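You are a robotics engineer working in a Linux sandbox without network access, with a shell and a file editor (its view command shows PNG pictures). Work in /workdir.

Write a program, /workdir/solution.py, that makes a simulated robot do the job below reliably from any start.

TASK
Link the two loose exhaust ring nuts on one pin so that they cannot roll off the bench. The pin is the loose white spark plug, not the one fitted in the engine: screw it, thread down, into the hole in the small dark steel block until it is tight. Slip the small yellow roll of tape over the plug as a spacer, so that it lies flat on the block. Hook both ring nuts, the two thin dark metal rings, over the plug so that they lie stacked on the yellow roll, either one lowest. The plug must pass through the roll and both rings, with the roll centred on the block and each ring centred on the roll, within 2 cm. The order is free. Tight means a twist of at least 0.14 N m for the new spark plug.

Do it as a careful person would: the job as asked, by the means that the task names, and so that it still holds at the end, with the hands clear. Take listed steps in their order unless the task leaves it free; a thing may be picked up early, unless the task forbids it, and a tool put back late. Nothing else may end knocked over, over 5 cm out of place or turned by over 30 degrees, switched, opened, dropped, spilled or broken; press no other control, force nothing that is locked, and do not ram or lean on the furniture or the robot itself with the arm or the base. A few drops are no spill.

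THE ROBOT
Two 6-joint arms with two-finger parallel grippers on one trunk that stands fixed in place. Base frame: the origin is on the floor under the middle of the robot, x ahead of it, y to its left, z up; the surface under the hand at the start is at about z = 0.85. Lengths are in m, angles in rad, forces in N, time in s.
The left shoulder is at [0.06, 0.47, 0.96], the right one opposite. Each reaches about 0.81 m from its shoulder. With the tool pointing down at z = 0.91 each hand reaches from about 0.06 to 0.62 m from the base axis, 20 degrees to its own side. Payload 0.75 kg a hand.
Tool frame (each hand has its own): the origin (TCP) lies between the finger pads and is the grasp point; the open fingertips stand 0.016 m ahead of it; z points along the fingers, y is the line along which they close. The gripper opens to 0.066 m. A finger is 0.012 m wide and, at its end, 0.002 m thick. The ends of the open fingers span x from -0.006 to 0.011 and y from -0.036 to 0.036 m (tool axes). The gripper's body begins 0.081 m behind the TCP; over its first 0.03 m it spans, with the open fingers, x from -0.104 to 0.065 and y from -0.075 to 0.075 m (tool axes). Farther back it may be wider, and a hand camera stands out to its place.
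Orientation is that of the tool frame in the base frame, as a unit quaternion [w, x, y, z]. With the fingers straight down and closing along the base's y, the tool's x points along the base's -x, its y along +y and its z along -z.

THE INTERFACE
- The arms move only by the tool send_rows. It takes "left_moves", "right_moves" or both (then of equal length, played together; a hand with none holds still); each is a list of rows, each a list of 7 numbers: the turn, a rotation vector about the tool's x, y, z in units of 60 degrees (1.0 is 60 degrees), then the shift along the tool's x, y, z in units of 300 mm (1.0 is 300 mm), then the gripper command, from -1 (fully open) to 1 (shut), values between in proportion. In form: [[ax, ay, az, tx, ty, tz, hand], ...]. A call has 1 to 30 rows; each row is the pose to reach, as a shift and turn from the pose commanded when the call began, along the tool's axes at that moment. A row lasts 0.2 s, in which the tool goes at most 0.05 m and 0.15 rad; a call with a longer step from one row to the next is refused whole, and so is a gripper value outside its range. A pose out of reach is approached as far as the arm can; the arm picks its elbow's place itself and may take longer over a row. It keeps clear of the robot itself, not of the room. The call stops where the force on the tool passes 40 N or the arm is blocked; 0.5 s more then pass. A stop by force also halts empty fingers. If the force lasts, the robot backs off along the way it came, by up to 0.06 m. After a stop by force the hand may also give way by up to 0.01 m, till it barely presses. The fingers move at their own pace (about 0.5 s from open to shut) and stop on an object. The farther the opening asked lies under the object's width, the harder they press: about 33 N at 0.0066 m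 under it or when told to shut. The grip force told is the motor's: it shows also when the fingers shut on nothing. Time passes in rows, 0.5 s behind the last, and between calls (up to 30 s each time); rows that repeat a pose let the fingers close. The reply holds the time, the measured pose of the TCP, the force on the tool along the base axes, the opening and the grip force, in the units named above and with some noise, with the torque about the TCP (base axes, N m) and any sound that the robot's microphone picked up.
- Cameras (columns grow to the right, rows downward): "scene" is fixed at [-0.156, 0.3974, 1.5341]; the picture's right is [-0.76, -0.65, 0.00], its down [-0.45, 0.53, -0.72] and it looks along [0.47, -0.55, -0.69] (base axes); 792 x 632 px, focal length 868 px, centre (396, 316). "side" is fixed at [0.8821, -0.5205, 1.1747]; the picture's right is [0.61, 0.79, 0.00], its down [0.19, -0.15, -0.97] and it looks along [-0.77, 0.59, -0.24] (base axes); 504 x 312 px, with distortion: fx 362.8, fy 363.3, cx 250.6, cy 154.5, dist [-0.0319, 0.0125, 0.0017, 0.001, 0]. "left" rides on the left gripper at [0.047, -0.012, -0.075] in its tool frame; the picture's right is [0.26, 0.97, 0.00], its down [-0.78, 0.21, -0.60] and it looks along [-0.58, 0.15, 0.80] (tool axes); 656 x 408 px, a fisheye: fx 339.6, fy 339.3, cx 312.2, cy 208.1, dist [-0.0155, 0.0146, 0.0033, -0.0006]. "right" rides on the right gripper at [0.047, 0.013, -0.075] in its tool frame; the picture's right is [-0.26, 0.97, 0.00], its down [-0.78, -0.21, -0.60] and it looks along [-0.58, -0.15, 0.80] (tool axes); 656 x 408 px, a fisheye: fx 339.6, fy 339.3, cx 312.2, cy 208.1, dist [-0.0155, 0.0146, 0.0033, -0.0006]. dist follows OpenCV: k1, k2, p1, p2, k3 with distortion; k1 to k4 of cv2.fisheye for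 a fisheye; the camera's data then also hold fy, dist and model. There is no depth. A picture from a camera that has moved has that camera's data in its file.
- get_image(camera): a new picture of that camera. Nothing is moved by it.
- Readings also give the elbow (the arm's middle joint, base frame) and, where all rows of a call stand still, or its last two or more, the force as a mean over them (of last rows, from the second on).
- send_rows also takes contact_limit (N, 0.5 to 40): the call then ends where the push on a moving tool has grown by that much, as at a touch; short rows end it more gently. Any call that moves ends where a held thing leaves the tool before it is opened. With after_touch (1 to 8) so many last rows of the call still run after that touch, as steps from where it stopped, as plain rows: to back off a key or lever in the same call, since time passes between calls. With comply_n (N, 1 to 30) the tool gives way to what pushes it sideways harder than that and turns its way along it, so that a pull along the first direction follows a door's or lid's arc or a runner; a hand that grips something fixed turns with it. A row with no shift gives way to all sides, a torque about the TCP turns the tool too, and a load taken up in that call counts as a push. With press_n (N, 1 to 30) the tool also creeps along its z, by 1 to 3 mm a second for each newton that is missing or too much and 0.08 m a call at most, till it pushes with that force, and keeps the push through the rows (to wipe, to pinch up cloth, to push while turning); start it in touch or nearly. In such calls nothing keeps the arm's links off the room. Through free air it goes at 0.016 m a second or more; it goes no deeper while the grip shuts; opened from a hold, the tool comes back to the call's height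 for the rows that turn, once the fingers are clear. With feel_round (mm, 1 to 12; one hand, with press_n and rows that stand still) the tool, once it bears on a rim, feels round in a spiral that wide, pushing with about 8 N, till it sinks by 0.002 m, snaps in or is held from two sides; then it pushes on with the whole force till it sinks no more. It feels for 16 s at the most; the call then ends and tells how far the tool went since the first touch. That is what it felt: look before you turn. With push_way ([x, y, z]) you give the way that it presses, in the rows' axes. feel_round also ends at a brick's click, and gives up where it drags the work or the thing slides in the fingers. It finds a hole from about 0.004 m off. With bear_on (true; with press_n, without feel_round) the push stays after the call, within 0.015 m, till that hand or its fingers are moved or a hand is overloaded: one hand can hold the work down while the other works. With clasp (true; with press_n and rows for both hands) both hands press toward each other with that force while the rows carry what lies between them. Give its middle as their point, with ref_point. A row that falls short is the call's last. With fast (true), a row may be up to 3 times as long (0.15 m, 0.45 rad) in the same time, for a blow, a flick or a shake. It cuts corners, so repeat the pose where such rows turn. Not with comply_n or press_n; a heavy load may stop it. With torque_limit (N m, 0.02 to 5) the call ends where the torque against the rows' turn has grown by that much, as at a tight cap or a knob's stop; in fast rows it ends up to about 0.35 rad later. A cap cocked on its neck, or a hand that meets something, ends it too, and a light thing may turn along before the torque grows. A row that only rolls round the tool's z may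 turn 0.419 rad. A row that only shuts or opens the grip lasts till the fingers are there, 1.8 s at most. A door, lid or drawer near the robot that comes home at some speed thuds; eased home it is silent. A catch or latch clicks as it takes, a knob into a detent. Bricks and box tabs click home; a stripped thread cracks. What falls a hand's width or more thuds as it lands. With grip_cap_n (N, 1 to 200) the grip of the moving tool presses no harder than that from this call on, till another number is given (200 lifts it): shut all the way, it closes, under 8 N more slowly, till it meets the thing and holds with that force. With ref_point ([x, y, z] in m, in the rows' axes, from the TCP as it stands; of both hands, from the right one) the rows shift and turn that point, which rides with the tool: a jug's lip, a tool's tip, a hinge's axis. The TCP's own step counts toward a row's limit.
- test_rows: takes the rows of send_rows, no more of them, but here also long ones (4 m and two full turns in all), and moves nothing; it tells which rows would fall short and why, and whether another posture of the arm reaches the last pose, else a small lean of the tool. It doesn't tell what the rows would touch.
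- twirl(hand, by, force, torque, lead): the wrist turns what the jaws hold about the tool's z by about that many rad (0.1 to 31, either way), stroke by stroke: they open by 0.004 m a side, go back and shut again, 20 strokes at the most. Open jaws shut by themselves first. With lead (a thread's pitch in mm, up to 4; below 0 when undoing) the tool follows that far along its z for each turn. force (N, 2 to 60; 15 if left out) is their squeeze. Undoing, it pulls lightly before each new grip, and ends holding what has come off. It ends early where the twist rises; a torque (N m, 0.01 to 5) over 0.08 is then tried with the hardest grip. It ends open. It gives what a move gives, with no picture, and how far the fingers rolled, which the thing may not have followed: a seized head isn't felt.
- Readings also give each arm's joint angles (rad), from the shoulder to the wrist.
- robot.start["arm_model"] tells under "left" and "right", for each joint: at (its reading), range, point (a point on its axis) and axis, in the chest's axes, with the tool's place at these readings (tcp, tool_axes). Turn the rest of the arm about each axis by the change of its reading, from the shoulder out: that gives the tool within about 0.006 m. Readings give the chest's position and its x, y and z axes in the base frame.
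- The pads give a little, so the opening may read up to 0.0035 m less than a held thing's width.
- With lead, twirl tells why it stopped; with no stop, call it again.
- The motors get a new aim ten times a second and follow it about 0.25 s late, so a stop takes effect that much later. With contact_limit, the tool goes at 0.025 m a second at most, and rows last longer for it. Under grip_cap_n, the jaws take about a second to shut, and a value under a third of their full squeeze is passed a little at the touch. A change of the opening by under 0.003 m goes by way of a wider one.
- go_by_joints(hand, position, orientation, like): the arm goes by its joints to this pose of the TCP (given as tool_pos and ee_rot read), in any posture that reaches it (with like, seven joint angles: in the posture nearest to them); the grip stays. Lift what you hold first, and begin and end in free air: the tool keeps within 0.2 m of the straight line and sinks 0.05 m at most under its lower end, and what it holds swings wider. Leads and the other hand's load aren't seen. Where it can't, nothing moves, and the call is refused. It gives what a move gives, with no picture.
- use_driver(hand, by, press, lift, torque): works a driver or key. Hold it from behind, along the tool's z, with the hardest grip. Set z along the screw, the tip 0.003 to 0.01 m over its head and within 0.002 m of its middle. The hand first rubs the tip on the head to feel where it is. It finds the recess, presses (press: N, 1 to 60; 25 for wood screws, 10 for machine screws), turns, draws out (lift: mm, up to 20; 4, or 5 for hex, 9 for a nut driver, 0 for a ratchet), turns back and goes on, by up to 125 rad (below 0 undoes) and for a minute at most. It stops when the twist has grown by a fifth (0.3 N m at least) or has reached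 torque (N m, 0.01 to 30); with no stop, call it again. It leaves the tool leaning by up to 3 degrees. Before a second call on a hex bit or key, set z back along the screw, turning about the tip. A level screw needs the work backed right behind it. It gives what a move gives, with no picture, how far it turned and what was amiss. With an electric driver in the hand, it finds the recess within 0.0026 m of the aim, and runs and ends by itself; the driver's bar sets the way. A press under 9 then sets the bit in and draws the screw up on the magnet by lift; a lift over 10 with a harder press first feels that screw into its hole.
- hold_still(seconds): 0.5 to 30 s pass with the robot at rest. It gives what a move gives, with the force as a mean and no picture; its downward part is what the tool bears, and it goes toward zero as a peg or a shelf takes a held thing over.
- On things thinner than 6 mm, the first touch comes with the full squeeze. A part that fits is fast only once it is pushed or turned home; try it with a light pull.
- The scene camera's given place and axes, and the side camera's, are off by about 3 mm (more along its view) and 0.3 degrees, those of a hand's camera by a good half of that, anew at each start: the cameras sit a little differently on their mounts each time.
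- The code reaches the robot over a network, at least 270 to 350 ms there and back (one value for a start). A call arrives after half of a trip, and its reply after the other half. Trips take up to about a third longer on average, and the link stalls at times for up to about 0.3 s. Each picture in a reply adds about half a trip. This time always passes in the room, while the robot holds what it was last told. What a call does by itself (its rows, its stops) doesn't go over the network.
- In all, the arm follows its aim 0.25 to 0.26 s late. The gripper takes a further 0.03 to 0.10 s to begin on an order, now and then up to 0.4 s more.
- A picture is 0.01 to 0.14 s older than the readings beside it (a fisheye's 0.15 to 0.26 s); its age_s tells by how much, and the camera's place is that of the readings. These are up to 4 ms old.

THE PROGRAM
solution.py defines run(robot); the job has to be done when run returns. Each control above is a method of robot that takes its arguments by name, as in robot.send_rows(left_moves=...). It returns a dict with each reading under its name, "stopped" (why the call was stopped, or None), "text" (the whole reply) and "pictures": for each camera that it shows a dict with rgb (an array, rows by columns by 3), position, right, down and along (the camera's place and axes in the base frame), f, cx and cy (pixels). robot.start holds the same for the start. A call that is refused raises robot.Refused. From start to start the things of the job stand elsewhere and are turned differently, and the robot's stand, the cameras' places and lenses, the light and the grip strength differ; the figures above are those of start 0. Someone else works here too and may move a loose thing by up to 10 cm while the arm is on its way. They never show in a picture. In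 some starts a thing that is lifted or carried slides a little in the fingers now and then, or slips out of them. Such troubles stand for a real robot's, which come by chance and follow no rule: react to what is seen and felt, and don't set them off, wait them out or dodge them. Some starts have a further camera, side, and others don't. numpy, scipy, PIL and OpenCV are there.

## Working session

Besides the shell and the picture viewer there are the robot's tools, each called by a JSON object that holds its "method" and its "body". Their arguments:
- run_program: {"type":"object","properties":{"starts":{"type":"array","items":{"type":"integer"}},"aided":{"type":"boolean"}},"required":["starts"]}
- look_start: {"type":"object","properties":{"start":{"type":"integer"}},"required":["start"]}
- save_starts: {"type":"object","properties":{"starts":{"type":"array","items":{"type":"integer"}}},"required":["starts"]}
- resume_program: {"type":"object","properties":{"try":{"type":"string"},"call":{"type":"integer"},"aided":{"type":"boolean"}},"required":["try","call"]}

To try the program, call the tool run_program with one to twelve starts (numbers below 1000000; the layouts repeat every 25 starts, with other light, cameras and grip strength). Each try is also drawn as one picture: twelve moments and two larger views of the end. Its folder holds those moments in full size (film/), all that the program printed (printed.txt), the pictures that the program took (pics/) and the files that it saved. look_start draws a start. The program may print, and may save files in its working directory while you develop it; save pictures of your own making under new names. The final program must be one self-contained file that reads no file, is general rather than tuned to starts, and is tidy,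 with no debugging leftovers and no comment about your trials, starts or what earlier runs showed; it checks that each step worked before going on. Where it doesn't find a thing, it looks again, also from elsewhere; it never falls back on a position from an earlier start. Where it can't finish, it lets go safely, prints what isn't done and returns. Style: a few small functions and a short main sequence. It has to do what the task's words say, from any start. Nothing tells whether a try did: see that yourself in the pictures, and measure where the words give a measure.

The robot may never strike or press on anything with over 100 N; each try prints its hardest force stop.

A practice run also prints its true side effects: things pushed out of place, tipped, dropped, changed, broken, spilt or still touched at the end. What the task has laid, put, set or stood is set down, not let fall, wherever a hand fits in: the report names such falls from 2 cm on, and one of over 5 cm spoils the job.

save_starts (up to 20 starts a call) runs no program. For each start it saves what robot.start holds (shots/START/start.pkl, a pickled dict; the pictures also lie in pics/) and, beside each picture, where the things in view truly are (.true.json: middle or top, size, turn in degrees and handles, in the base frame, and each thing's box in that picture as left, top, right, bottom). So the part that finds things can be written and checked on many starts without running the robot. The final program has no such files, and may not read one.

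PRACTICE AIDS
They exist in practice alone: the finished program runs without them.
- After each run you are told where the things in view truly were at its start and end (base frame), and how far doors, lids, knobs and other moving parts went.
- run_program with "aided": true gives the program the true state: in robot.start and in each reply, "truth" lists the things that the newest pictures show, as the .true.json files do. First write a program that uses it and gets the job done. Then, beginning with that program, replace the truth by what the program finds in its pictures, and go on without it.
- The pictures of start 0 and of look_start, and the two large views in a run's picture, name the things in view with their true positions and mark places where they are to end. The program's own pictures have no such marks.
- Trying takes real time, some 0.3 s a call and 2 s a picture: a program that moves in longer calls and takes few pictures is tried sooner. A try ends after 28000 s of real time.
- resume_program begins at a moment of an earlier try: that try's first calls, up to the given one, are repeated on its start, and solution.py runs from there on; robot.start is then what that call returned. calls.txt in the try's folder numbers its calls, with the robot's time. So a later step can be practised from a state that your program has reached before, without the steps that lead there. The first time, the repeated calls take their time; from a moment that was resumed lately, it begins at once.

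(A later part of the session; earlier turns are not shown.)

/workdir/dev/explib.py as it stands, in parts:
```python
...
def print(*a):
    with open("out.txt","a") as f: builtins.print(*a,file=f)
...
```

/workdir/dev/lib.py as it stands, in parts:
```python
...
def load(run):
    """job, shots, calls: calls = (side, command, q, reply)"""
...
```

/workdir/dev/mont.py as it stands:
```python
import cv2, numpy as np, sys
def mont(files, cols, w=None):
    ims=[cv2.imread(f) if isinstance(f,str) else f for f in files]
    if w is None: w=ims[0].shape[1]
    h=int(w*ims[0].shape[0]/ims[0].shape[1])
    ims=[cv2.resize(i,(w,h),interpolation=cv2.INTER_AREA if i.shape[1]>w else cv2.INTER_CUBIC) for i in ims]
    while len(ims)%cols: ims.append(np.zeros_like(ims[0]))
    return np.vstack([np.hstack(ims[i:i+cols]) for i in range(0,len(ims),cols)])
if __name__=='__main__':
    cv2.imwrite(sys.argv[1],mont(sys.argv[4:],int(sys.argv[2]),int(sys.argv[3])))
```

```bash
cd /workdir/dev; cat p2_see.py p3_map.py
```

```text
# ---------------------------------------------------------------- finding things

def arcs(radius, height, pieces, start=0, end=360):
    """Stretches of a circle round a thing's axis (mm), counted from the side that faces the camera."""
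    angle = np.radians(start + (end - start) * (np.arange(pieces * 4) + 0.5) / (pieces * 4)).reshape(-1, 4)
    return np.stack(np.broadcast_arrays(radius * np.cos(angle), radius * np.sin(angle), height), -1)


def edges(corners, pieces):
    along = (np.arange(pieces * 4) + 0.5)[:, None] / (pieces * 4)
    lines = [a + along * (b - a) for a, b in zip(np.array(corners), np.array(corners[1:]))]
    return np.reshape(lines, (-1, 4, 3))


def flanks(radius, low, high, pieces=1):
    """The two sides of a cylinder as the camera sees them."""
    return np.vstack([edges([(0, side * radius, low), (0, side * radius, high)], pieces) for side in (1, -1)])


class Shape:
    """How a thing looks, about the middle of its foot: its outline, its plain faces, its light and its dark parts."""

    def __init__(self, outline, plain=(), light=(), dark=(), axis=UP, foot=0 * UP):
        self.points = np.vstack([*outline, *plain, *light, *dark]) * 1e-3
        kinds = np.repeat(range(4), [sum(map(len, part)) for part in (outline, plain, light, dark)])
        self.outline, self.plain, self.light, self.dark = (kinds == k for k in range(4))
        self.axis, self.foot = axis, foot


PLUG_LOOKS = ([flanks(7, 1, 12), flanks(11, 21, 29), arcs(6.3, 33.4, 2, -80, 80), flanks(6.2, 35, 45), flanks(5.5, 49, 59),
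               arcs(2.3, 63.7, 1, -70, 70), flanks(2.9, 69, 71), arcs(2.3, 73, 3)],
              [],
              [arcs(6.2, 39, 1, -50, 50), arcs(5.5, 51, 1, -50, 50), arcs(4.2, 62.5, 1, -90, -30), arcs(4.2, 62.5, 1, 30, 90)],
              [arcs(7.5, 32, 2, -70, 70), arcs(10.5, 25, 2, -60, 60), edges([(2.5, 0, 65), (2.5, 0, 71)], 1), arcs(1, 73, 1)])
TOPPLED = turn([0, -np.pi / 2, 0])
PLUG = Shape(*PLUG_LOOKS)
LYING_PLUG = Shape(*PLUG_LOOKS, TOPPLED[:, 2], np.array([0.042, 0, 0.0105]))
HOLE = Shape([arcs(7.1, 22, 8)], [arcs(14, 22, 4), arcs(22, 22, 6)], [arcs(14, 22, 4)], [arcs(3.5, 22, 2)])
TAPE = Shape([arcs(30.8, 19, 6, 90, 270), arcs(20.2, 19, 8), arcs(17.5, 19, 8), arcs(30.8, 0, 4, -80, 80)], [arcs(25.5, 19, 6)])
RING = Shape([arcs(21.5, 8, 6, 90, 270), arcs(18, 8, 6, -90, 90), arcs(21.5, 0, 6, -90, 90), arcs(18, 0, 5, 110, 250)])


def match(shape, shots, R, p, reach):
    """How well (up to 1) the pictures show the shape at each of the poses R, p, give or take reach pixels."""
    total, seen, count = np.zeros(len(p)), np.zeros(len(p)), shape.outline.sum()
    for shot in shots:
        shown = np.flatnonzero((abs(shot.pixels(p) - shot.centre) < shot.centre + 40).all(1) & (np.linalg.norm(p - shot.p, axis=1) < 0.5))
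        if len(shown) == 0:
            continue
        axis, foot = np.broadcast_to(R @ shape.axis, p.shape)[shown], (p + R @ shape.foot)[shown]
        across = unit(np.cross(axis, shot.p - foot))
        uv = shot.pixels(shape.points.reshape(-1, 3) @ np.stack([np.cross(across, axis), across, axis], 1) + foot[:, None])
        uv = np.ascontiguousarray(uv.reshape(len(shown), -1, 4, 2).transpose(2, 1, 0, 3))
        along = np.gradient(uv.view(np.complex64), axis=0) + np.float32(1e-6)
        normal = (along * (1j * reach / abs(along))).view(np.float32)
        steps = pick(shot.tone, uv + normal) - pick(shot.tone, uv - normal)
        step, noise = (v @ np.ones(3, np.float32) for v in (steps.mean(0) ** 2, steps.var(0)))
        edge = step / (step + 0.04 + 3 * noise)
        total[shown] += np.nansum(edge[shape.outline], 0) - np.nansum(edge[shape.plain], 0)
        seen[shown] += np.isfinite(edge[shape.outline]).sum(0)
        if shape.dark.any():
            light, dark = (pick(shot.grey, uv[:, part]).mean((0, 1)) for part in (shape.light, shape.dark))
            total[shown] += 0.25 * count * np.nan_to_num((light - dark) / 0.7).clip(-1, 1)
            seen[shown] += 0.25 * count * np.isfinite(light - dark)
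    return total / (seen + 0.3 * count)


def fit(shape, shots, R, p, shift, tilt=(0, 0, 0), axes=np.eye(3), about=0.0):
    """The best pose near R, p and its match. Shift and tilt say how far off it may be along and about the axes."""
    random, usual, kept = np.random.default_rng(0), np.r_[shift, tilt], np.zeros((1, 6))
    for spread, reach, count in ((1, 3, 40), (0.5, 2.5, 20), (0.3, 2, 10), (0.2, 1.5, 5), (0.12, 1.5, 2), (0.06, 1.5, 1)):
        x = np.vstack([kept, np.repeat(kept, 480 // len(kept), 0) + spread * usual * random.standard_normal((480, 6))])
        Rs = turn(x[:, 3:] @ axes.T) @ R
        ps = p + x[:, :3] @ axes.T + about * (R[:, 2] - Rs[..., 2])
        scores = match(shape, shots, Rs, ps, reach)
        best = np.argsort(0.002 * ((x / (usual + 1e-9)) ** 2).sum(1) - scores)[:count]
        kept = x[best]
    return Rs[best[0]], ps[best[0]], scores[best[0]]


def search(shape, shots, places, levels, pitches=()):
    """The likeliest pose, and its match, of a shape at one of the places and levels: upright, or at one of the pitches."""
    feet = np.vstack([np.c_[places, np.full(len(places), level)] for level in levels])
    turns = [lying(heading, pitch) for heading in range(0, 360, 8 if shape is LYING_PLUG else 24) for pitch in pitches] or [np.eye(3)]
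    shift, tilt = (0.0015, 0.0015, 0.001 * (len(levels) > 1)), np.array([0, 0.07, 0.07]) * bool(pitches)
    parts, found = np.array_split(feet, len(feet) // 600 + 1), []
    scores = np.array([np.concatenate([match(shape, shots, R, part, 3) for part in parts]) for R in turns])
    for _ in range(5):
        k, i = np.unravel_index(scores.argmax(), scores.shape)
        found.append(fit(shape, shots, turns[k], feet[i], shift, tilt, turns[k]))
        scores[:, np.linalg.norm(feet - feet[i], axis=1) < 0.008] = -1
    return max(found, key=lambda f: f[2])


# ---------------------------------------------------------------- what stands on the bench

def surface_points(shot, shots):
    """Points of the surfaces in a picture: at the depths where the nearest other pictures clearly show the same."""
    others = sorted((s for s in shots if np.linalg.norm(s.p - shot.p) > 0.03), key=lambda s: np.linalg.norm(s.p - shot.p))[:4]
    slopes = np.stack(np.meshgrid(np.arange(-0.95, 0.95, 0.008), np.arange(-0.6, 0.6, 0.008)), -1)
    angle = np.linalg.norm(slopes, axis=-1, keepdims=True)
    rays = np.dstack([slopes * np.sinc(angle / np.pi), np.cos(angle)]) @ shot.R.T
    depths = 1 / np.linspace(1 / 0.1, 1 / 0.6, 80)

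    def mean(image):
        return cv2.GaussianBlur(image, (7, 7), 3)

    def patches(view, depth):
        image = view.sample(view.grey, shot.p + rays * depth)
        return image, mean(image), np.sqrt(mean(image ** 2) - mean(image) ** 2 + 5e-4)

    own, own_mean, own_spread = patches(shot, 1)
    scores = []
    for depth in depths:
        alike = [(mean(own * image) - own_mean * level) / (own_spread * spread)
                 for image, level, spread in (patches(other, depth) for other in others)]
        scores.append(np.sort(np.nan_to_num(alike), 0)[-2:].mean(0))
    best = np.argmax(scores, 0)
    rival = np.where(abs(np.arange(len(depths))[:, None, None] - best) > 3, scores, 0).max(0)
    clear = np.max(scores, 0) > np.maximum(0.7, rival + 0.15)
    return (shot.p + rays * depths[best][..., None])[clear]


def large_pieces(cells, count):
    pieces = ndimage.label(cells, np.ones((3,) * cells.ndim))[0]
    return cells & (np.bincount(pieces.ravel())[pieces] > count)


def height_map(clouds):
    """Heights over the cells of ROOM, from the bench's edge on, by the points that several pictures agree on.
    Hidden parts count as tall. Also tells which cells were seen."""
    seen = [np.histogramdd(points, ROOM)[0] > 0 for points in clouds]
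    agreed = np.any(seen, 0) & (sum(ndimage.binary_dilation(cells) for cells in seen) > 1)
    heights = (large_pieces(agreed, 40) * (ROOM[2][1:] - CELL / 2)).max(-1)
    heights[:np.argmax((abs(heights - BENCH) < 0.01).mean(1) > 0.15)] = 0
    away, nearest = ndimage.distance_transform_edt(heights == 0, CELL, return_indices=True)
    hidden = (heights[tuple(nearest)] > BENCH + 0.04) | (np.maximum.accumulate(heights) > 0) & (away > 0.025)
    return np.minimum(heights[tuple(nearest)] + 2 * away * hidden, ROOM[2][-8]), away < 0.025


def open_places(heights, seen):
    """A fine grid of the places on the bench where a small loose thing can be."""
    bulky = large_pieces(heights > BENCH + 0.04, 80)
    bare = seen & ~ndimage.binary_dilation(bulky, iterations=3) & (ndimage.median_filter(heights, 9) > BENCH - 0.003)
    return (np.argwhere(np.kron(bare, np.ones((2, 2)))) + 0.5) * CELL / 2 + [ROOM[0][0], ROOM[1][0]]
```

```bash
cd /workdir/dev; cat p4_plan.py dbg.py devwrap.py; cat sh.sh; cat an81.py; ls /workdir; ls /workdir/runs 2>/dev/null | tail -20
```

```text
# ---------------------------------------------------------------- what the robot knows

class Thing:
    """A loose thing: its looks and measures, how the fingers take it, and the pose of its foot (p is None if unknown)."""

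    def __init__(self, name, shape, sure, radius, height, hold=None, width=None, opening=None, deeper=0):
        self.name, self.shape, self.sure, self.radius, self.height = name, shape, sure, radius, height
        self.hold, self.width, self.opening, self.deeper = hold, width, opening, deeper
        self.R, self.p = np.eye(3), None

    def askew(self):
        """Whether it lies or leans so that the fingers can close on it along one line only."""
        return self.shape is LYING_PLUG or self.R[2, 2] < 0.98


class Job:
    def __init__(self, robot):
        self.arms = [Arm(robot, "left"), Arm(robot, "right")]
        self.block = Thing("block", HOLE, 0.72, 0.046, 0.022)
        self.plug = Thing("plug", PLUG, 0.53, 0.012, 0.073, 0.022, 0.020, 0.040, 0.008)
        self.fallen = Thing("fallen plug", LYING_PLUG, 0.58, 0.04, 0.022, 0.003, 0.011, 0.03)
        self.tape = Thing("tape", TAPE, 0.48, 0.031, 0.019, 0.005, 0.060, JAW)
        self.rings = [Thing("ring", RING, 0.55, 0.0215, 0.008, 0.0035, 0.042, 0.055) for _ in range(2)]
        self.things = [self.block, self.plug, self.fallen, self.tape, *self.rings]
        self.room, self.places, self.plug_home = None, None, None
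        self.inserted, self.tight, self.stack = False, False, [self.block]

    def known(self, but=None):
        return [thing for thing in self.things if thing.p is not None and thing is not but]

    def top(self):
        """The middle of the stack's upper face."""
        return self.block.p + sum(thing.height for thing in self.stack) * UP

    def follow_plug(self):
        height = BENCH
        for thing in self.stack:
            thing.R, thing.p = np.eye(3), np.r_[self.plug.p[:2], height]
            height += thing.height

    def places_off(self, things, margin=None):
        """The open places that are not those of the things; with a margin, those that far from their rims."""
        apart = [np.linalg.norm(self.places - thing.p[:2], axis=1) > (thing.radius + margin if margin else 0.025) for thing in things]
        return self.places[np.all([np.ones(len(self.places), bool), *apart], 0)]

    def places_round(self, thing, reach, others=()):
        """The open places within reach of a thing, but for those of the others."""
        places = self.places_off([other for other in others if other in self.known(but=thing)])
        return places[np.linalg.norm(places - thing.p[:2], axis=1) < reach]

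    def clearing(self):
        """A place with room for the lying plug, near where it stood at first."""
        places = self.places_off(self.known(but=self.fallen), 0.06)
        return np.r_[places[np.linalg.norm(places - self.plug_home, axis=1).argmin()], BENCH]

    def map_room(self, heights):
        """Keep how far each cell of ROOM is from what stands on the bench, leaving out the loose things."""
        cells = np.stack(np.meshgrid(*(edges[1:] - CELL / 2 for edges in ROOM[:2]), indexing="ij"), -1)
        for thing in self.known():
            near = np.linalg.norm(cells - thing.p[:2], axis=-1) < thing.radius + 0.025
            heights = np.where(near & (heights < thing.p[2] + thing.height + 0.025), BENCH, heights)
        solid = (ROOM[2][:-1] < heights[..., None]) & (heights[..., None] > BENCH + 0.022)
        self.room = ndimage.distance_transform_edt(~solid, CELL)


# ---------------------------------------------------------------- choosing poses

def hand_points(arm, opening):
    """Points on the hand and what it holds (tool frame), and the room that each should have."""
    finger = np.linspace(FINGER[:2].mean(0), FINGER, 4)[1:].reshape(-1, 3)
    finger = np.vstack([FINGER[:3], finger]) + [0, opening / 2, 0]
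    body = np.vstack([np.stack(np.meshgrid(*box), -1).reshape(-1, 3) for box in BODY])
    points = [finger, finger * [1, -1, 1]]
    if arm.held:
        points.append(arcs(arm.held.radius, 0, 2).reshape(-1, 3) @ arm.held_R.T + arm.held_p)
    slim = np.vstack(points)
    return np.vstack([slim, body]), np.repeat([0.015, 0.04], [len(slim), len(body)])


def risk(job, arm, R, p, opening, work=None, near=None):
    """Joint positions for tool poses and how risky each is: stretched, twisted, or close to anything but the work."""
    q = arm.reach(R, p) if near is None else arm.solve(R, p, near)
    points, margins = hand_points(arm, opening)
    hand = p[:, None] + points @ R.swapaxes(1, 2)
    wrist = p - 0.2 * R[..., 2]
    forearm = np.linspace(wrist, arm.shoulder, 12, axis=1)[:, :8]
    cells = (np.hstack([hand, forearm]) - [edges[0] for edges in ROOM]) / CELL - 0.5
    room = [ndimage.map_coordinates(job.room, cells.transpose(2, 0, 1), order=1, mode="nearest") / np.r_[margins, [0.08] * 8],
            (hand[:, margins > 0.02, 2] - BENCH) / 0.025, abs(q[:, 4:5]) / 0.4]
    for thing in job.known(but=arm.held):
        if work is None or not thing.askew() and np.linalg.norm((thing.p - work)[:2]) > 0.015:
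            aside = np.linalg.norm((hand - thing.p)[..., :2], axis=-1) - thing.radius
            above = hand[..., 2] - thing.p[2] - thing.height
            room.append(np.hypot(aside.clip(0), above.clip(0)) / margins)
    stretch = np.linalg.norm(wrist - arm.shoulder, axis=1)
    cost = 16 * np.sqrt(((1 - np.hstack(room)).clip(0) ** 4).sum(1)) + ((stretch - 0.55).clip(0) / 0.025) ** 2 + (q[:, 5] / 1.5) ** 2
    reached = (stretch < 0.6) & (np.linalg.norm(arm.pose(q)[1] - p, axis=1) < 0.001)
    in_range = ((q > arm.range[:, 0] + 0.1) & (q < arm.range[:, 1] - 0.1)).all(1)
    return q, np.where(reached & in_range, cost, np.inf)


def rate(job, arm, work, stations, opening, leans=LEANS, headings=None):
    """Tool axes by lean and heading, and the risk of going with each through its stations round the work."""
    headings, leans = np.meshgrid(bearing(work - arm.shoulder)[0] + HEADINGS if headings is None else headings, leans)
    R = attitude(headings.ravel(), leans.ravel())
    costs = np.max([risk(job, arm, R, p, opening, work)[1] for p in stations(R)], 0)
    return R.reshape(*leans.shape, 3, 3), costs.reshape(leans.shape) + (leans / 35) ** 2


def safest(choices, doing):
    """The choice with the least risk, which each has as its first entry."""
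    cost, *choice = min(choices, key=lambda c: c[0])
    say("  choice", doing, "cost %.1f" % cost, describe(choice))
    if cost > TOO_RISKY:
        raise Setback(f"no hand can safely {doing}")
    return choice


def sweeps(R, costs, extras):
    """For each lean and each span of headings, at its extra cost: the least risk, and the axes at both ends."""
    for span, extra in extras.items():
        runs = np.lib.stride_tricks.sliding_window_view(costs, span + 1, 1).max(-1) + extra
        yield from ((runs[k, i], R[k, i + span], R[k, i]) for k, i in enumerate(runs.argmin(1)))


def grip_place(R, thing, foot):
    """The TCP at which fingers with the axes R hold the thing that stands at foot."""
    lowest = 0.004 * abs(R[..., 2, 2]) + 0.006 * abs(R[..., 2, 0])
    return foot + np.multiply.outer(thing.hold + lowest, UP) - 0.012 * R[..., 2]


def taking_stations(R, thing, foot):
    """Where the TCP looks at a thing, where it is just short of it, and where it grips it to carry it."""
    grip = grip_place(R, thing, foot) + thing.deeper * R[..., 2]
    ahead = unit(np.cross(R[..., 1], UP))
    return grip - 0.07 * R[..., 2], grip - 0.018 * ahead + 0.008 * UP, grip


def placing_stations(R, job, arm, thing):
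    """Where the TCP holds a thing above the block, the plug so that the hole shows, and where it lets go."""
    if thing is job.plug:
        above = job.top() - R @ [0.022, 0.012 * arm.sign, 0.052]
    else:
        above = grip_place(R, thing, job.block.p + 0.09 * UP)
    return above, taking_stations(R, thing, job.top())[2]


def viewing_station(R, job, arm):
    """Where the TCP is when the camera sees the stack at a slant, past the fingers and what they hold."""
    return job.block.p + 0.055 * UP - R @ [0.02, 0.1 * arm.sign, 0.09]


def rate_taking(job, arm, thing, foot, *attitudes):
    return rate(job, arm, foot, lambda R: taking_stations(R, thing, foot), thing.opening, *attitudes)


def rate_placing(job, arm, thing, lean):
    return rate(job, arm, job.block.p, lambda R: placing_stations(R, job, arm, thing), thing.opening, [lean])


def takings(job, arm, thing):
    """Ways to take a thing: the risk, the tool's axes, and its lean once the thing is level."""
    if not thing.askew():
        R, costs = rate_taking(job, arm, thing, thing.p)
        return [(costs[k].min(), R[k, costs[k].argmin()], lean) for k, lean in enumerate(LEANS)]
    (heading, pitch), leans = bearing(thing.R[:, 0]), np.array([-20, 0, 15, 30, 45])
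    R, costs = rate_taking(job, arm, thing, thing.p, leans, [heading, heading + 180])
    return zip(costs.ravel(), R.reshape(-1, 3, 3), np.add.outer(leans, [-pitch, pitch]).ravel())


def grips(job, thing):
    """For each arm and way to take a thing: the risk up to the block, the axes to take it, and the lean to put it down."""
    for arm in job.arms:
        for cost, R, lean in takings(job, arm, thing):
            yield cost + rate_placing(job, arm, thing, lean)[1].min(), arm, R, lean


def righting_grips(job, thing, pose=None):
    """Grips that lean toward the lying plug's thread: the risk, the axes to take it, and those to stand it up again."""
    (axes, foot), home = pose or (thing.R, thing.p), job.clearing()
    heading, pitch = bearing(axes[:, 0])
    for arm in job.arms:
        for way, lean in ((1, 45), (1, 38), (-1, -35), (-1, -25)):
            R, taking = rate_taking(job, arm, thing, foot, [lean], [heading + 180 * (way < 0)])
            axes, placing = rate(job, arm, home, lambda R: [home + 0.042 * UP - back * R[..., 2] for back in (0.012, 0.08)],
                                 thing.opening, [lean - way * (90 + pitch)])
            yield taking.min() + placing.min(), arm, R[0, 0], axes[0, placing.argmin()]


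def laying_grips(job, thing):
    """Grips across the lying plug: the risk, the axes to take it, and those to lay it where it is easy to stand up."""
    home, headings = job.clearing(), np.arange(0, 360, 20)
    righting = [min(grip[0] for grip in righting_grips(job, thing, (lying(new, 5), home))) for new in headings]
    for arm in job.arms:
        for cost, R, lean in takings(job, arm, thing):
            axes, placing = rate_taking(job, arm, thing, home, [lean], headings + 180 * (R[:, 1] @ thing.R[:, 1] < 0))
            yield cost + (placing + righting).min(), arm, R, axes[0, (placing + righting).argmin()]


def turning_sweeps(job):
    """For each arm: the risk of turning the plug about, and the axes where a stroke begins and ends."""
    for arm in job.arms:
        R, costs = rate(job, arm, job.plug.p, lambda R: [grip_place(R, job.plug, np.r_[job.plug.p[:2], z]) for z in (SEAT, MOUTH + 0.03)], job.plug.opening)
        for cost, first, last in sweeps(R, costs + 2 * (LEANS[:, None] > 0), {12: 0, 6: 2}):
            yield cost, arm, first, last


def travel(job, arm, R, p, opening=None):
    """Go to R, p by the joints, bowing up and toward the robot for more room; back again if something is in the way."""
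    share = np.linspace(0, 1, 13)[:, None]
    direct = arm.q + (arm.reach(R, p) - arm.q) * share
    axes, places = arm.pose(direct)
    ways = [risk(job, arm, axes, places + np.sin(np.pi * share) * bow, arm.gap, near=direct) for bow in BOWS]
    best = np.argmin([costs.clip(0, 100).sum() + 30 * np.linalg.norm(bow) for (_, costs), bow in zip(ways, BOWS)])
    say("  travel", arm.side, "bow", best, "risk %.1f" % ways[best][1].max()) if ways[best][1].max() > 8 else None
    path = ways[best][0]
    arm.plan([*path[1:], path[-1]], opening)
    try:
        arm.go()
    except Setback:
        if arm.reply["stopped"]:
            arm.plan(path[max(0, np.linalg.norm(path - arm.q, axis=1).argmin() - 1)::-1])
            arm.go()
        raise


# ---- practice-only helpers
import os, pickle
def heading_of(R): return round(float(np.degrees(np.arctan2(-R[0,1],R[1,1]))))
def describe(c): return [x.side if isinstance(x,Arm) else (heading_of(x),round(float(np.degrees(np.arcsin(-x[2,0]))))) if np.ndim(x)==2 else int(x) for x in c]
def rep(a,R,p,tag=''):
    R1,p1=a.pose(); say(tag,'t',a.reply['t'],'miss',np.round((p1-p)*1e3,1),np.round(np.degrees(turn_vector(R1@R.T)),1),'gap',a.gap)
def tau(a):
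    R,p,J=a.chain(a.q,0*a.error); return J.T@np.r_[a.reply[a.side+'_wrist_torque'],a.reply[a.side+'_wrist_force']]
def truth(a):
    if 'truth' not in a.robot.start: return
    o=a.robot.get_image(camera=a.side); T=o.get('truth',[]); c=a.pose()[1]
    say('      truth',[(t['name'].split()[-1],t['centre'],t.get('yaw'),t.get('tilt')) for t in T if t['name'] in('new spark plug','spark plug stand','insulating tape','exhaust ring nut') and np.linalg.norm((t['centre']-c)[:2])<0.05])
def stock(job,attempt):
    st=job.arms[0].robot.start; f='/workdir/dev/cache/%.5f_%.1f.pkl'%(st['pictures']['right']['position'][0],st['pictures']['right']['f'])
    if os.path.exists(f) and CACHE and attempt==0:
        errs,job.room,job.places,ps=pickle.load(open(f,'rb'))
        for a,e in zip(job.arms,errs): a.error=e
        for t,p in zip([job.block,job.plug,job.tape,*job.rings],ps): t.p=p
        job.plug_home=job.plug.p[:2].copy()
    else:
        take_stock(job,attempt)
    rec=([a.error for a in job.arms],job.room.astype(np.float32),job.places,[t.p for t in [job.block,job.plug,job.tape,*job.rings]])
    pickle.dump(rec,open('bearings%s.pkl'%(attempt or ''),'wb'))
    if attempt==0 and not os.path.exists(f): pickle.dump(rec,open(f,'wb'))
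CACHE=True

# ---- practice-only recorder
import pickle as _pk, builtins as _b, traceback as _tb, time as _time
def say(*a):
    with open("out.txt","a") as f: _b.print(*a,file=f)
def _start(r):
    if not globals().get('RESUME'): return r.start
    o=_pk.load(open('/workdir/runs/%s/log.pkl'%RESUME,'rb'))[0][2]; say('resume keys',list(r.start)[-8:],list(r.start.get('pictures',[])))
    return {**o,**{k:v for k,v in r.start.items() if k not in('pictures','arm_model')}}
_T={}
class _Rec:
    def __init__(s,r): s._r=r; s.start=_start(r); s.Refused=r.Refused; s.log=[('start',{},s.start)]
    def __getattr__(s,n):
        def f(**k):
            t=_time.time(); o=getattr(s._r,n)(**k); _T[n]=_T.get(n,0)+_time.time()-t; s.log.append((n,k,o)); return o
        return f
_run=run
def run(robot):
    np.set_printoptions(suppress=True,linewidth=200)
    r=_Rec(robot); t=_time.time()
    try: _run(r)
    except Exception: say(_tb.format_exc()[-500:])
    finally:
        say('real time',round(_time.time()-t),{k:round(v) for k,v in _T.items()},'cpu',round(_time.process_time())); _pk.dump(r.log,open('log.pkl','wb'))
# usage: sh.sh RUN [from-line]
sed 's/array//g; s/np.float64//g; s/  */ /g' ../runs/$1/out.txt | grep -v "stroke t\|pivot" | tail -n +${2:-1} | cut -c1-${3:-170}
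exec(open('lib.py').read())
run=sys.argv[1]; job,shots,calls=load(run); np.set_printoptions(precision=1)
t0,t1=float(sys.argv[2]),float(sys.argv[3]); prev=None
for side,cmd,q,ta,o in calls:
    if t0<=o['t']<=t1:
        a=job.arms[side=='right']; R,p=a.pose(q); Rc,pc=a.pose(cmd); tip=p+0.012*R[:,2]
        T={t['name']:t for t in o.get('truth',[])}; b=T.get('spark plug stand'); g=T.get('new spark plug')
        print(o['t'],'tip',tip*1e3,describe([R])[0],'cmd-tip',(pc+0.012*Rc[:,2]-tip)*1e3,'gap',o[side+'_finger_gap'],'F',o[side+'_wrist_force'],'Tz',o[side+'_wrist_torque'][2],b and (b['centre'][:2],b['yaw']),g and g['yaw'])
__pycache__
dev
pics
runs
shots
solution.py
start0
019_start6
019_start9
020_start0
020_start12
020_start6
020_start9
021_start51
021_start55
021_start69
021_start71
021_start74
022_start9
023_start52
023_start54
023_start58
023_start60
023_start63
023_start65
023_start66
023_start82
```

```bash
cd /workdir/dev; grep -n "stroke t\|pivot\|choice turn" ../runs/023_start66/out.txt | sed 's/array//g; s/np.float64//g; s/  */ /g' | cut -c1-150 | awk 'NR<40 || NR%4==0' | head -90
```

```text
19: choice turn the plug cost 5.8 ['right', (111, 20), (51, 20)]
22: choice turn the plug cost 5.6 [(111, 20), (51, 20)]
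24: stroke t 167.3 z 12.5 0.16 0.0189 [-0. -0.2 -0.3] [13.2, 14.2, 9.9]
25: stroke t 168.6 z 12.5 0.12 0.0189 [-0.2 -0.2 -0.4] [16.3, 16.0, 8.1]
26: stroke t 170.1 z 12.5 0.08 0.0189 [-0.5 -0.7 -0.3] [14.3, 13.7, 8.0]
27: stroke t 171.3 z 12.5 0.08 0.0189 [-0.5 -1.1 -0.3] [13.0, 14.8, 7.8]
28: pivot [-1.5 -0.3] [ 0.4233 -0.0257] [([0.42, -0.027, 0.861], -129.0)]
29: stroke t 177.5 z 12.3 0.1 0.0189 [-0.8 -1.4 -0.2] [16.9, 16.6, 9.7]
30: stroke t 178.7 z 12.3 0.08 0.0189 [-0.5 -1.6 -0.1] [14.4, 12.9, 9.8]
31: stroke t 180.0 z 12.3 0.09 0.0189 [-0.5 -1.5 0. ] [11.6, 13.1, 9.8]
32: stroke t 181.2 z 12.3 0.07 0.0189 [-0.6 -1.2 0.2] [12.5, 13.2, 9.1]
33: pivot [-0.5 -0.5] [ 0.4226 -0.0259] [([0.421, -0.028, 0.861], -130.0)]
34: stroke t 188.7 z 12.1 0.08 0.0189 [ 1.3 -2.1 -0.4] [15.2, 14.6, 6.3]
35: pivot [-1.4 -1.7] [ 0.4223 -0.0262] [([0.42, -0.029, 0.861], -132.0)]
36: stroke t 196.1 z 11.9 0.07 0.0189 [ 0.5 -1. -0.2] [15.6, 16.1, 9.1]
37: pivot [ 1.3 -1.8] [ 0.4216 -0.027 ] [([0.421, -0.029, 0.861], -132.0)]
38: stroke t 203.8 z 11.7 0.04 0.0189 [ 0.5 -3.7 -0.2] [16.3, 16.1, 9.3]
39: pivot [-2.1 -1. ] [ 0.4223 -0.0279] [([0.42, -0.032, 0.861], -134.0)]
40: stroke t 212.8 z 11.5 0.06 0.0189 [ 2.5 -2.7 0.1] [16.5, 14.7, 9.2]
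41: pivot [-1.2 -2.8] [ 0.4212 -0.0284] [([0.419, -0.033, 0.861], -136.0)]
42: stroke t 220.2 z 11.2 0.06 0.0189 [ 2.2 -2.7 -0. ] [16.4, 15.7, 8.1]
43: pivot [-1.4 -2.2] [ 0.4207 -0.0298] [([0.419, -0.034, 0.861], -137.0)]
44: stroke t 227.6 z 11.0 0.05 0.0189 [ 2.4 -3.3 0.3] [15.9, 15.4, 9.9]
45: pivot [-2.8 -3.7] [ 0.42 -0.0309] [([0.417, -0.037, 0.861], -138.0)]
46: stroke t 234.8 z 10.8 0.05 0.0189 [ 3. -3.2 -0.2] [16.2, 15.9, 7.8]
47: pivot [-1.6 -4. ] [ 0.4186 -0.0328] [([0.416, -0.039, 0.861], -139.0)]
48: stroke t 242.4 z 10.6 0.08 0.0189 [ 2. -1.7 0.3] [15.9, 15.5, 7.7]
49: pivot [-0.3 -3.9] [ 0.4177 -0.0348] [([0.416, -0.04, 0.861], -141.0)]
50: stroke t 249.6 z 10.4 0.07 0.0189 [ 2. -3.4 -0.3] [16.1, 14.8, 8.5]
51: pivot [-1.2 -2.4] [ 0.4176 -0.0367] [([0.416, -0.041, 0.861], -141.0)]
52: stroke t 257.0 z 10.2 0.03 0.0189 [ 1.9 -0.9 0. ] [15.7, 15.9, 6.6]
53: pivot [-0.1 -2.7] [ 0.417 -0.0379] [([0.415, -0.042, 0.861], -142.0)]
54: stroke t 264.4 z 10.0 0.06 0.0189 [ 2.7 -3.9 -0.8] [15.9, 14.9, 8.8]
55: pivot [-2.6 -1.9] [ 0.4169 -0.0392] [([0.414, -0.044, 0.861], -141.0)]
56: stroke t 271.8 z 9.8 0.07 0.0189 [ 0.9 -2.4 -0.1] [15.8, 14.7, 7.8]
57: pivot [ 0.1 -2.7] [ 0.4156 -0.0402] [([0.415, -0.044, 0.861], -143.0)]
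58: stroke t 279.3 z 9.6 0.06 0.0189 [ 1.5 -3.7 -0.4] [15.7, 14.0, 8.3]
59: pivot [-3. -2.9] [ 0.4156 -0.0416] [([0.413, -0.048, 0.861], -144.0)]
60: stroke t 286.7 z 9.4 0.05 0.0189 [ 2.5 -1.6 -0.1] [15.9, 15.2, 7.7]
61: pivot [-0.9 -4.5] [ 0.4142 -0.043 ] [([0.412, -0.049, 0.861], -145.0)]
65: pivot [-3.3 -4.7] [ 0.4121 -0.0467] [([0.409, -0.055, 0.861], -150.0)]
69: pivot [-1.9 -3.4] [ 0.4097 -0.0515] [([0.408, -0.059, 0.861], -154.0)]
73: pivot [-0.6 -4.2] [ 0.4077 -0.0558] [([0.406, -0.062, 0.861], -157.0)]
77: pivot [-2. -3.4] [ 0.4072 -0.0597] [([0.404, -0.066, 0.861], -160.0)]
81: pivot [ 0.4 -4. ] [ 0.4049 -0.0635] [([0.404, -0.068, 0.861], -163.0)]
85: pivot [-2.2 -2.1] [ 0.4043 -0.0674] [([0.401, -0.072, 0.861], -165.0)]
89: pivot [-2.7 -1.3] [ 0.4023 -0.0699] [([0.399, -0.075, 0.861], -166.0)]
93: pivot [-1.2 -3.9] [ 0.3993 -0.0724] [([0.397, -0.078, 0.861], -168.0)]
97: pivot [-1.8 -2.4] [ 0.3987 -0.0759] [([0.396, -0.081, 0.861], -170.0)]
101: pivot [-0.7 -3.2] [ 0.3962 -0.0788] [([0.394, -0.083, 0.861], -172.0)]
105: pivot [-2.1 -2.3] [ 0.3956 -0.0817] [([0.393, -0.086, 0.861], -175.0)]
109: pivot [-2. -4.] [ 0.3931 -0.0841] [([0.39, -0.09, 0.861], -179.0)]
113: pivot [-3.4 -1.3] [ 0.3919 -0.0879] [([0.388, -0.093, 0.861], 179.0)]
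117: pivot [-2.7 -2.7] [ 0.3897 -0.0899] [([0.386, -0.096, 0.861], 177.0)]
121: pivot [-0.3 -3.5] [ 0.3874 -0.0935] [([0.386, -0.098, 0.861], 175.0)]
125: pivot [-1. -2.4] [ 0.3866 -0.0964] [([0.384, -0.1, 0.861], 173.0)]
129: pivot [ 0. -1.2] [ 0.3858 -0.0989] [([0.385, -0.101, 0.861], 171.0)]
133: pivot [-0.4 -1.6] [ 0.3856 -0.1004] [([0.384, -0.103, 0.861], 170.0)]
137: stroke t 576.8 z 1.5 0.12 0.0189 [ 0.9 -1.8 -0.3] [14.7, 12.9, 5.9]
141: stroke t 585.8 z 1.2 0.19 0.0189 [ 0.7 -0.4 0.1] [15.7, 12.1, 7.2]
145: pivot [-0.6 -4.1] [ 0.382 -0.103] [([0.38, -0.109, 0.861], 165.0)]
149: stroke t 600.4 z 1.0 0.1 0.0189 [ 1.7 -3.2 -0.2] [13.7, 10.9, 6.9]
153: stroke t 609.2 z 0.8 0.11 0.0189 [ 1.3 -1.5 -0.1] [14.3, 12.7, 6.9]
157: stroke t 618.1 z 0.6 0.14 0.0189 [ 1. -0.8 -0.4] [16.8, 11.8, 5.7]
161: stroke t 627.0 z 0.4 0.19 0.0189 [ 1. -0. 0.] [14.4, 12.3, 7.5]
165: pivot [-0.9 -2.4] [ 0.3794 -0.11 ] [([0.378, -0.114, 0.861], 161.0)]
169: stroke t 640.9 z 0.2 0.05 0.0189 [ 1.2 -4.4 -0.6] [14.0, 11.2, 5.4]
173: stroke t 649.7 z 0.0 0.12 0.0189 [ 1.1 -3.2 -0.3] [13.7, 11.3, 6.5]
177: stroke t 658.5 z 0.0 0.3 0.0189 [ 0.6 -1.4 0.2] [12.4, 7.1, 9.5]
192: stroke t 828.6 z 0.0 0.35 0.0216 [-0.2 0.1 -1.4] [-4.4, -8.2, 14.8]
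196: stroke t 833.7 z 0.0 0.12 0.0216 [-1.6 0.4 -1.5] [-6.5, -5.3, -0.4]
200: pivot [-1.4 1.5] [ 0.3747 -0.121 ] [([0.369, -0.119, 0.861], 32.0)]
204: stroke t 847.9 z 0.0 0.15 0.0189 [-1.4 -0.4 -1.5] [-5.4, -3.8, -0.1]
208: stroke t 853.1 z 0.0 0.26 0.0189 [-1.6 -0.2 -1.5] [9.0, 10.0, 6.6]
212: stroke t 864.6 z 0.0 0.12 0.0192 [-1. -0.3 -1. ] [-1.6, -0.8, 2.8]
216: stroke t 869.8 z 0.0 0.26 0.0189 [ 0.1 0.8 -1.6] [10.4, 10.5, 7.7]
```

```bash
cd /workdir/dev; for r in 52 54 58 60 63 65 82; do echo == $r; grep "choice turn" ../runs/023_start$r/out.txt | tail -1; grep "pivot" ../runs/023_start$r/out.txt | sed 's/array//g; s/np.float64//g; s/  */ /g' | awk 'NR==1||NR==2||NR%8==0' | cut -c1-120; grep "pivot" ../runs/023_start$r/out.txt | tail -1| sed 's/  */ /g'; done; cat lib.py
```

```text
== 52
  choice turn the plug cost 0.5 [(117, 0), (-3, 0)]
 pivot [-0.6 0.1] [ 0.3428 -0.0417] [([0.347, -0.045, 0.861], 74.0)]
 pivot [-0.1 -0.1] [ 0.3425 -0.0417] [([0.347, -0.045, 0.861], 74.0)]
 pivot [-0.2 -0.2] [ 0.3429 -0.0421] [([0.347, -0.046, 0.861], 73.0)]
 pivot [0.8 0.9] [ 0.3423 -0.0428] [([0.348, -0.045, 0.861], 73.0)]
 pivot [0.1 0. ] [ 0.3422 -0.0428] [([0.347, -0.046, 0.861], 73.0)]
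 pivot [-0.1 -0.1] [ 0.3427 -0.0426] [([0.347, -0.046, 0.861], 73.0)]
== 54
  choice turn the plug cost 2.8 [(109, 10), (-11, 10)]
 pivot [0.9 0.1] [ 0.3471 -0.1341] [([0.343, -0.133, 0.861], 26.0)]
 pivot [0.6 0.2] [ 0.3475 -0.1341] [([0.343, -0.133, 0.861], 26.0)]
 pivot [-0.1 0. ] [ 0.348 -0.1347] [([0.343, -0.134, 0.861], 25.0)]
 pivot [ 0. -0.2] [ 0.3471 -0.1356] [([0.342, -0.135, 0.861], 25.0)]
 pivot [-0.1 -0.4] [ 0.3469 -0.1376] [([0.342, -0.137, 0.861], 23.0)]
 pivot [-0.4 -1. ] [ 0.3461 -0.1391] [([0.341, -0.139, 0.861], 21.0)]
== 58
  choice turn the plug cost 3.1 [(111, 20), (-9, 20)]
 pivot [-0.6 -0.3] [ 0.4058 -0.0361] [([0.407, -0.036, 0.861], -78.0)]
 pivot [-0.9 -0.9] [ 0.4055 -0.0363] [([0.407, -0.037, 0.861], -79.0)]
 pivot [-0.9 -2.3] [ 0.4047 -0.04 ] [([0.406, -0.043, 0.861], -82.0)]
 pivot [-0.1 -1.5] [ 0.4034 -0.0483] [([0.406, -0.05, 0.861], -91.0)]
 pivot [ 0.6 -0.7] [ 0.4032 -0.0541] [([0.406, -0.055, 0.861], -96.0)]
 pivot [-0.2 -0.5] [ 0.403 -0.0563] [([0.405, -0.056, 0.861], -97.0)]
== 60
  choice turn the plug cost 3.1 [(116, 20), (-4, 20)]
 pivot [ 0.1 -0.5] [ 0.3623 -0.027 ] [([0.361, -0.031, 0.861], 105.0)]
 pivot [-0.6 -1.3] [ 0.3623 -0.0273] [([0.361, -0.033, 0.861], 106.0)]
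 pivot [-0.2 -1. ] [ 0.362 -0.0299] [([0.361, -0.034, 0.861], 105.0)]
 pivot [ 0.1 -0.3] [ 0.3618 -0.032 ] [([0.361, -0.036, 0.861], 104.0)]
 pivot [ 0.4 -0.1] [ 0.3618 -0.0332] [([0.361, -0.037, 0.861], 102.0)]
 pivot [-0.4 -1.5] [ 0.3613 -0.0347] [([0.36, -0.04, 0.861], 101.0)]
== 63
  choice turn the plug cost 3.3 [(93, 10), (-27, 10)]
 pivot [ 0.3 -0.6] [ 0.326 -0.1126] [([0.328, -0.115, 0.861], -31.0)]
 pivot [-1.1 0.3] [ 0.3261 -0.1129] [([0.327, -0.115, 0.861], -32.0)]
 pivot [-0.1 -0.6] [ 0.3255 -0.1137] [([0.327, -0.116, 0.861], -33.0)]
 pivot [ 0.4 -0.3] [ 0.3257 -0.115 ] [([0.328, -0.117, 0.861], -33.0)]
 pivot [ 0.3 -0.1] [ 0.3263 -0.1157] [([0.328, -0.118, 0.861], -34.0)]
 pivot [ 0.5 -0.3] [ 0.3261 -0.1165] [([0.328, -0.118, 0.861], -36.0)]
== 65
  choice turn the plug cost 2.0 [(70, 0), (-50, 0)]
 pivot [-0.6 -0.8] [ 0.3362 -0.1423] [([0.333, -0.138, 0.861], 110.0)]
 pivot [-1.4 -0.6] [ 0.3359 -0.1428] [([0.332, -0.138, 0.861], 110.0)]
 pivot [ 0.5 -0.3] [ 0.3342 -0.1435] [([0.332, -0.139, 0.861], 110.0)]
 pivot [-0.3 -0.1] [ 0.3344 -0.144 ] [([0.332, -0.139, 0.861], 110.0)]
 pivot [0. 0.] [ 0.3348 -0.144 ] [([0.333, -0.139, 0.861], 110.0)]
 pivot [ 0.3 -0.1] [ 0.3346 -0.1442] [([0.333, -0.139, 0.861], 110.0)]
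== 82
  choice turn the plug cost 0.5 [(107, 0), (-13, 0)]
 pivot [-1.2 -0. ] [ 0.3515 -0.161 ] [([0.353, -0.159, 0.861], 121.0)]
 pivot [-0.6 -0.2] [ 0.3509 -0.161 ] [([0.352, -0.16, 0.861], 120.0)]
 pivot [ 0.7 -0.1] [ 0.3496 -0.162 ] [([0.353, -0.16, 0.861], 119.0)]
 pivot [0.4 0.3] [ 0.3487 -0.1636] [([0.351, -0.161, 0.861], 119.0)]
 pivot [0.8 0.4] [ 0.3501 -0.1634] [([0.353, -0.161, 0.861], 118.0)]
 pivot [-0.7 -0.9] [ 0.351 -0.1629] [([0.353, -0.162, 0.861], 115.0)]
for f in('p1_core.py','p2_see.py','p3_map.py','p4_plan.py','p5_do.py','dbg.py'): exec(open('/workdir/dev/'+f).read())
import pickle,sys,os,time,warnings,glob
from mont import mont
warnings.simplefilter('ignore'); say=print
np.set_printoptions(suppress=True,linewidth=200,precision=4)
def load(run):
    """job, shots, calls: calls = (side, command, q, reply)"""
    log=pickle.load(open(f'/workdir/runs/{run}/log.pkl','rb'))
    class R: start=log[0][2]
    job=Job(R); arms={a.side:a for a in job.arms}; st=R.start
    f=f'/workdir/runs/{run}/bearings.pkl'
    if not os.path.exists(f): f='/workdir/dev/cache_old/%.5f_%.1f.pkl'%(st['pictures']['right']['position'][0],st['pictures']['right']['f'])
    errs,job.room,job.places,ps=pickle.load(open(f,'rb'))
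    for a,e in zip(job.arms,errs): a.error=e
    for t,p in zip([job.block,job.plug,job.tape,*job.rings],ps): t.p=p
    shots=[]; calls=[]
    for i,(n,k,o) in enumerate(log[1:]):
        if n=='get_image':
            if k['camera'] in arms:
                s=Shot(arms[k['camera']],o['pictures'][k['camera']]); s.truth=o.get('truth'); s.call=i+1; s.t=job.arms[0].reply['t']; s.gap=s.arm.gap; shots.append(s)
        elif 'left_tool_pos' in o:
            for a in job.arms:
                a.read(o); m=k.get(a.side+'_moves')
                if m:
                    R0,p0=a.nominal(a.command); m=np.array(m[-1])
                    a.command=a.q.copy() if o['stopped'] else a.solve(R0@turn(m[:3]*np.radians(60)),p0+R0@m[3:6]*0.3,a.q,0*a.error)
                    calls.append((a.side,a.command.copy(),a.q.copy(),tau(a),o))
    job.log=log
    return job,shots,calls
def tr(truth,name): return [np.array(t['centre']) for t in truth if t['name']==name]
def draw(shape,shot,R,p,size=110,zoom=3):
    ax=R@shape.axis; p=p+R@shape.foot
    across=unit(np.cross(ax,shot.p-p)); axes=np.stack([np.cross(across,ax),across,ax],-1)
    uv=shot.pixels(shape.points@axes.T+p)[shape.outline]; c=(uv.reshape(-1,2).max(0)+uv.reshape(-1,2).min(0))/2
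    M=np.array([[zoom,0,zoom*(size/2-c[0])],[0,zoom,zoom*(size/2-c[1])]],float)
    im=cv2.warpAffine((255*(shot.rgb[...,::-1]/255)**0.7).astype(np.uint8),M,(int(size*zoom),int(size*zoom)),flags=cv2.INTER_CUBIC)
    for u in uv.reshape(-1,2): cv2.circle(im,tuple(int(v) for v in (M@np.r_[u,1])*16),14,(0,0,255),-1,cv2.LINE_AA,4)
    return im
```

```bash
cd /workdir/dev; ls ../runs/023_start54; cat ../runs/023_start54/printed.txt | head -5; cat > an82.py <<'EOF'
import pickle,sys,numpy as np
for run in sys.argv[1:]:
    log=pickle.load(open(f'/workdir/runs/{run}/log.pkl','rb'))
    rows=[]
    for n,k,o in log[1:]:
        T={t['name']:t for t in o.get('truth',[])}
        if n=='send_rows' and 'new spark plug' in T and 'spark plug stand' in T:
            side='left' if 'left_moves' in k else 'right'
            g,b=T['new spark plug'],T['spark plug stand']
            if abs(o[side+'_finger_gap']-0.019)<0.004 and g['centre'][2]<0.8955:
                rows.append((o['t'],g['centre'][2],(g['yaw']-b['yaw'])%360,b['yaw'],o[side+'_wrist_torque'][2],o[side+'_wrist_force'][2]))
    print(run); 
    for r in rows[-16:]: print('  ',*r)
EOF
python3 an82.py 023_start52 023_start54 023_start58 023_start60
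```

```text
bearings.pkl
calls.txt
film
film.png
log.pkl
out.txt
pics
printed.txt
solution.py
Done.
023_start52
   451.7 0.895 14.0 73.0 0.04 13.3
   452.9 0.895 359.0 73.0 0.02 19.8
   454.1 0.895 344.0 73.0 -0.02 12.5
   459.1 0.895 343.0 73.0 -0.01 0.1
   460.5 0.895 329.0 73.0 0.03 14.5
   461.7 0.895 313.0 73.0 0.01 19.2
   462.9 0.895 299.0 73.0 0.06 9.9
   464.1 0.895 284.0 73.0 -0.02 23.5
   465.3 0.895 269.0 73.0 0.04 10.4
   466.6 0.895 254.0 73.0 0.06 12.1
   467.8 0.895 239.0 73.0 -0.01 7.8
   469.0 0.894 224.0 73.0 0.21 11.6
   473.9 0.895 224.0 73.0 -0.04 1.0
   475.3 0.894 211.0 73.0 0.27 19.0
   476.5 0.894 208.0 66.0 0.37 20.8
   478.2 0.894 209.0 65.0 0.0 0.6
023_start54
   499.8 0.895 14.0 21.0 -0.02 7.0
   501.0 0.895 359.0 21.0 0.02 7.6
   502.2 0.895 344.0 21.0 0.06 6.4
   503.5 0.895 328.0 21.0 -0.06 8.0
   504.7 0.895 314.0 21.0 0.03 11.9
   505.9 0.895 299.0 21.0 0.05 11.0
   507.2 0.895 284.0 21.0 0.02 12.1
   508.4 0.894 269.0 21.0 0.17 14.5
   514.7 0.895 269.0 21.0 -0.08 0.6
   516.2 0.894 257.0 19.0 0.21 8.5
   517.4 0.894 248.0 13.0 0.16 8.9
   518.6 0.894 248.0 -1.0 0.23 9.7
   519.9 0.894 248.0 -16.0 0.21 8.8
   521.1 0.894 248.0 -30.0 0.3 14.0
   522.3 0.894 248.0 -44.0 0.34 13.7
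   524.0 0.894 249.0 -45.0 0.05 0.7
023_start58
   489.8 0.895 193.0 -97.0 0.04 12.1
   491.0 0.895 178.0 -97.0 0.12 12.8
   492.4 0.895 163.0 -97.0 0.1 11.4
   493.7 0.895 148.0 -97.0 0.07 13.2
   500.1 0.895 148.0 -97.0 -0.04 0.1
   501.6 0.895 134.0 -97.0 0.04 8.8
   502.9 0.895 119.0 -97.0 0.05 7.8
   504.2 0.895 104.0 -97.0 0.03 8.3
   505.5 0.895 88.0 -97.0 0.02 9.0
   506.8 0.895 73.0 -97.0 0.05 11.0
   508.1 0.895 58.0 -97.0 0.11 12.1
   509.4 0.894 44.0 -97.0 0.19 12.5
   510.7 0.894 29.0 -97.0 0.35 12.3
   517.0 0.894 29.0 -97.0 0.03 0.0
   518.5 0.894 23.0 -105.0 0.29 10.8
   520.3 0.894 23.0 -105.0 -0.13 0.0
023_start60
   492.5 0.895 285.0 101.0 0.02 9.2
   493.8 0.895 269.0 101.0 0.01 6.9
   495.1 0.895 255.0 101.0 -0.01 8.1
   496.3 0.895 239.0 101.0 0.03 12.3
   497.5 0.895 224.0 101.0 0.07 12.6
   498.7 0.895 209.0 101.0 0.07 13.3
   499.9 0.894 195.0 101.0 0.21 13.6
   506.1 0.895 195.0 101.0 -0.07 -0.4
   507.5 0.894 185.0 97.0 0.19 9.0
   508.7 0.894 179.0 89.0 0.24 10.2
   510.0 0.894 179.0 74.0 0.24 10.7
   511.2 0.894 179.0 59.0 0.22 10.4
   512.5 0.894 179.0 44.0 0.19 8.8
   513.7 0.894 180.0 29.0 0.35 12.0
   514.9 0.894 179.0 15.0 0.4 12.5
   516.6 0.894 180.0 14.0 0.11 -3.5
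```

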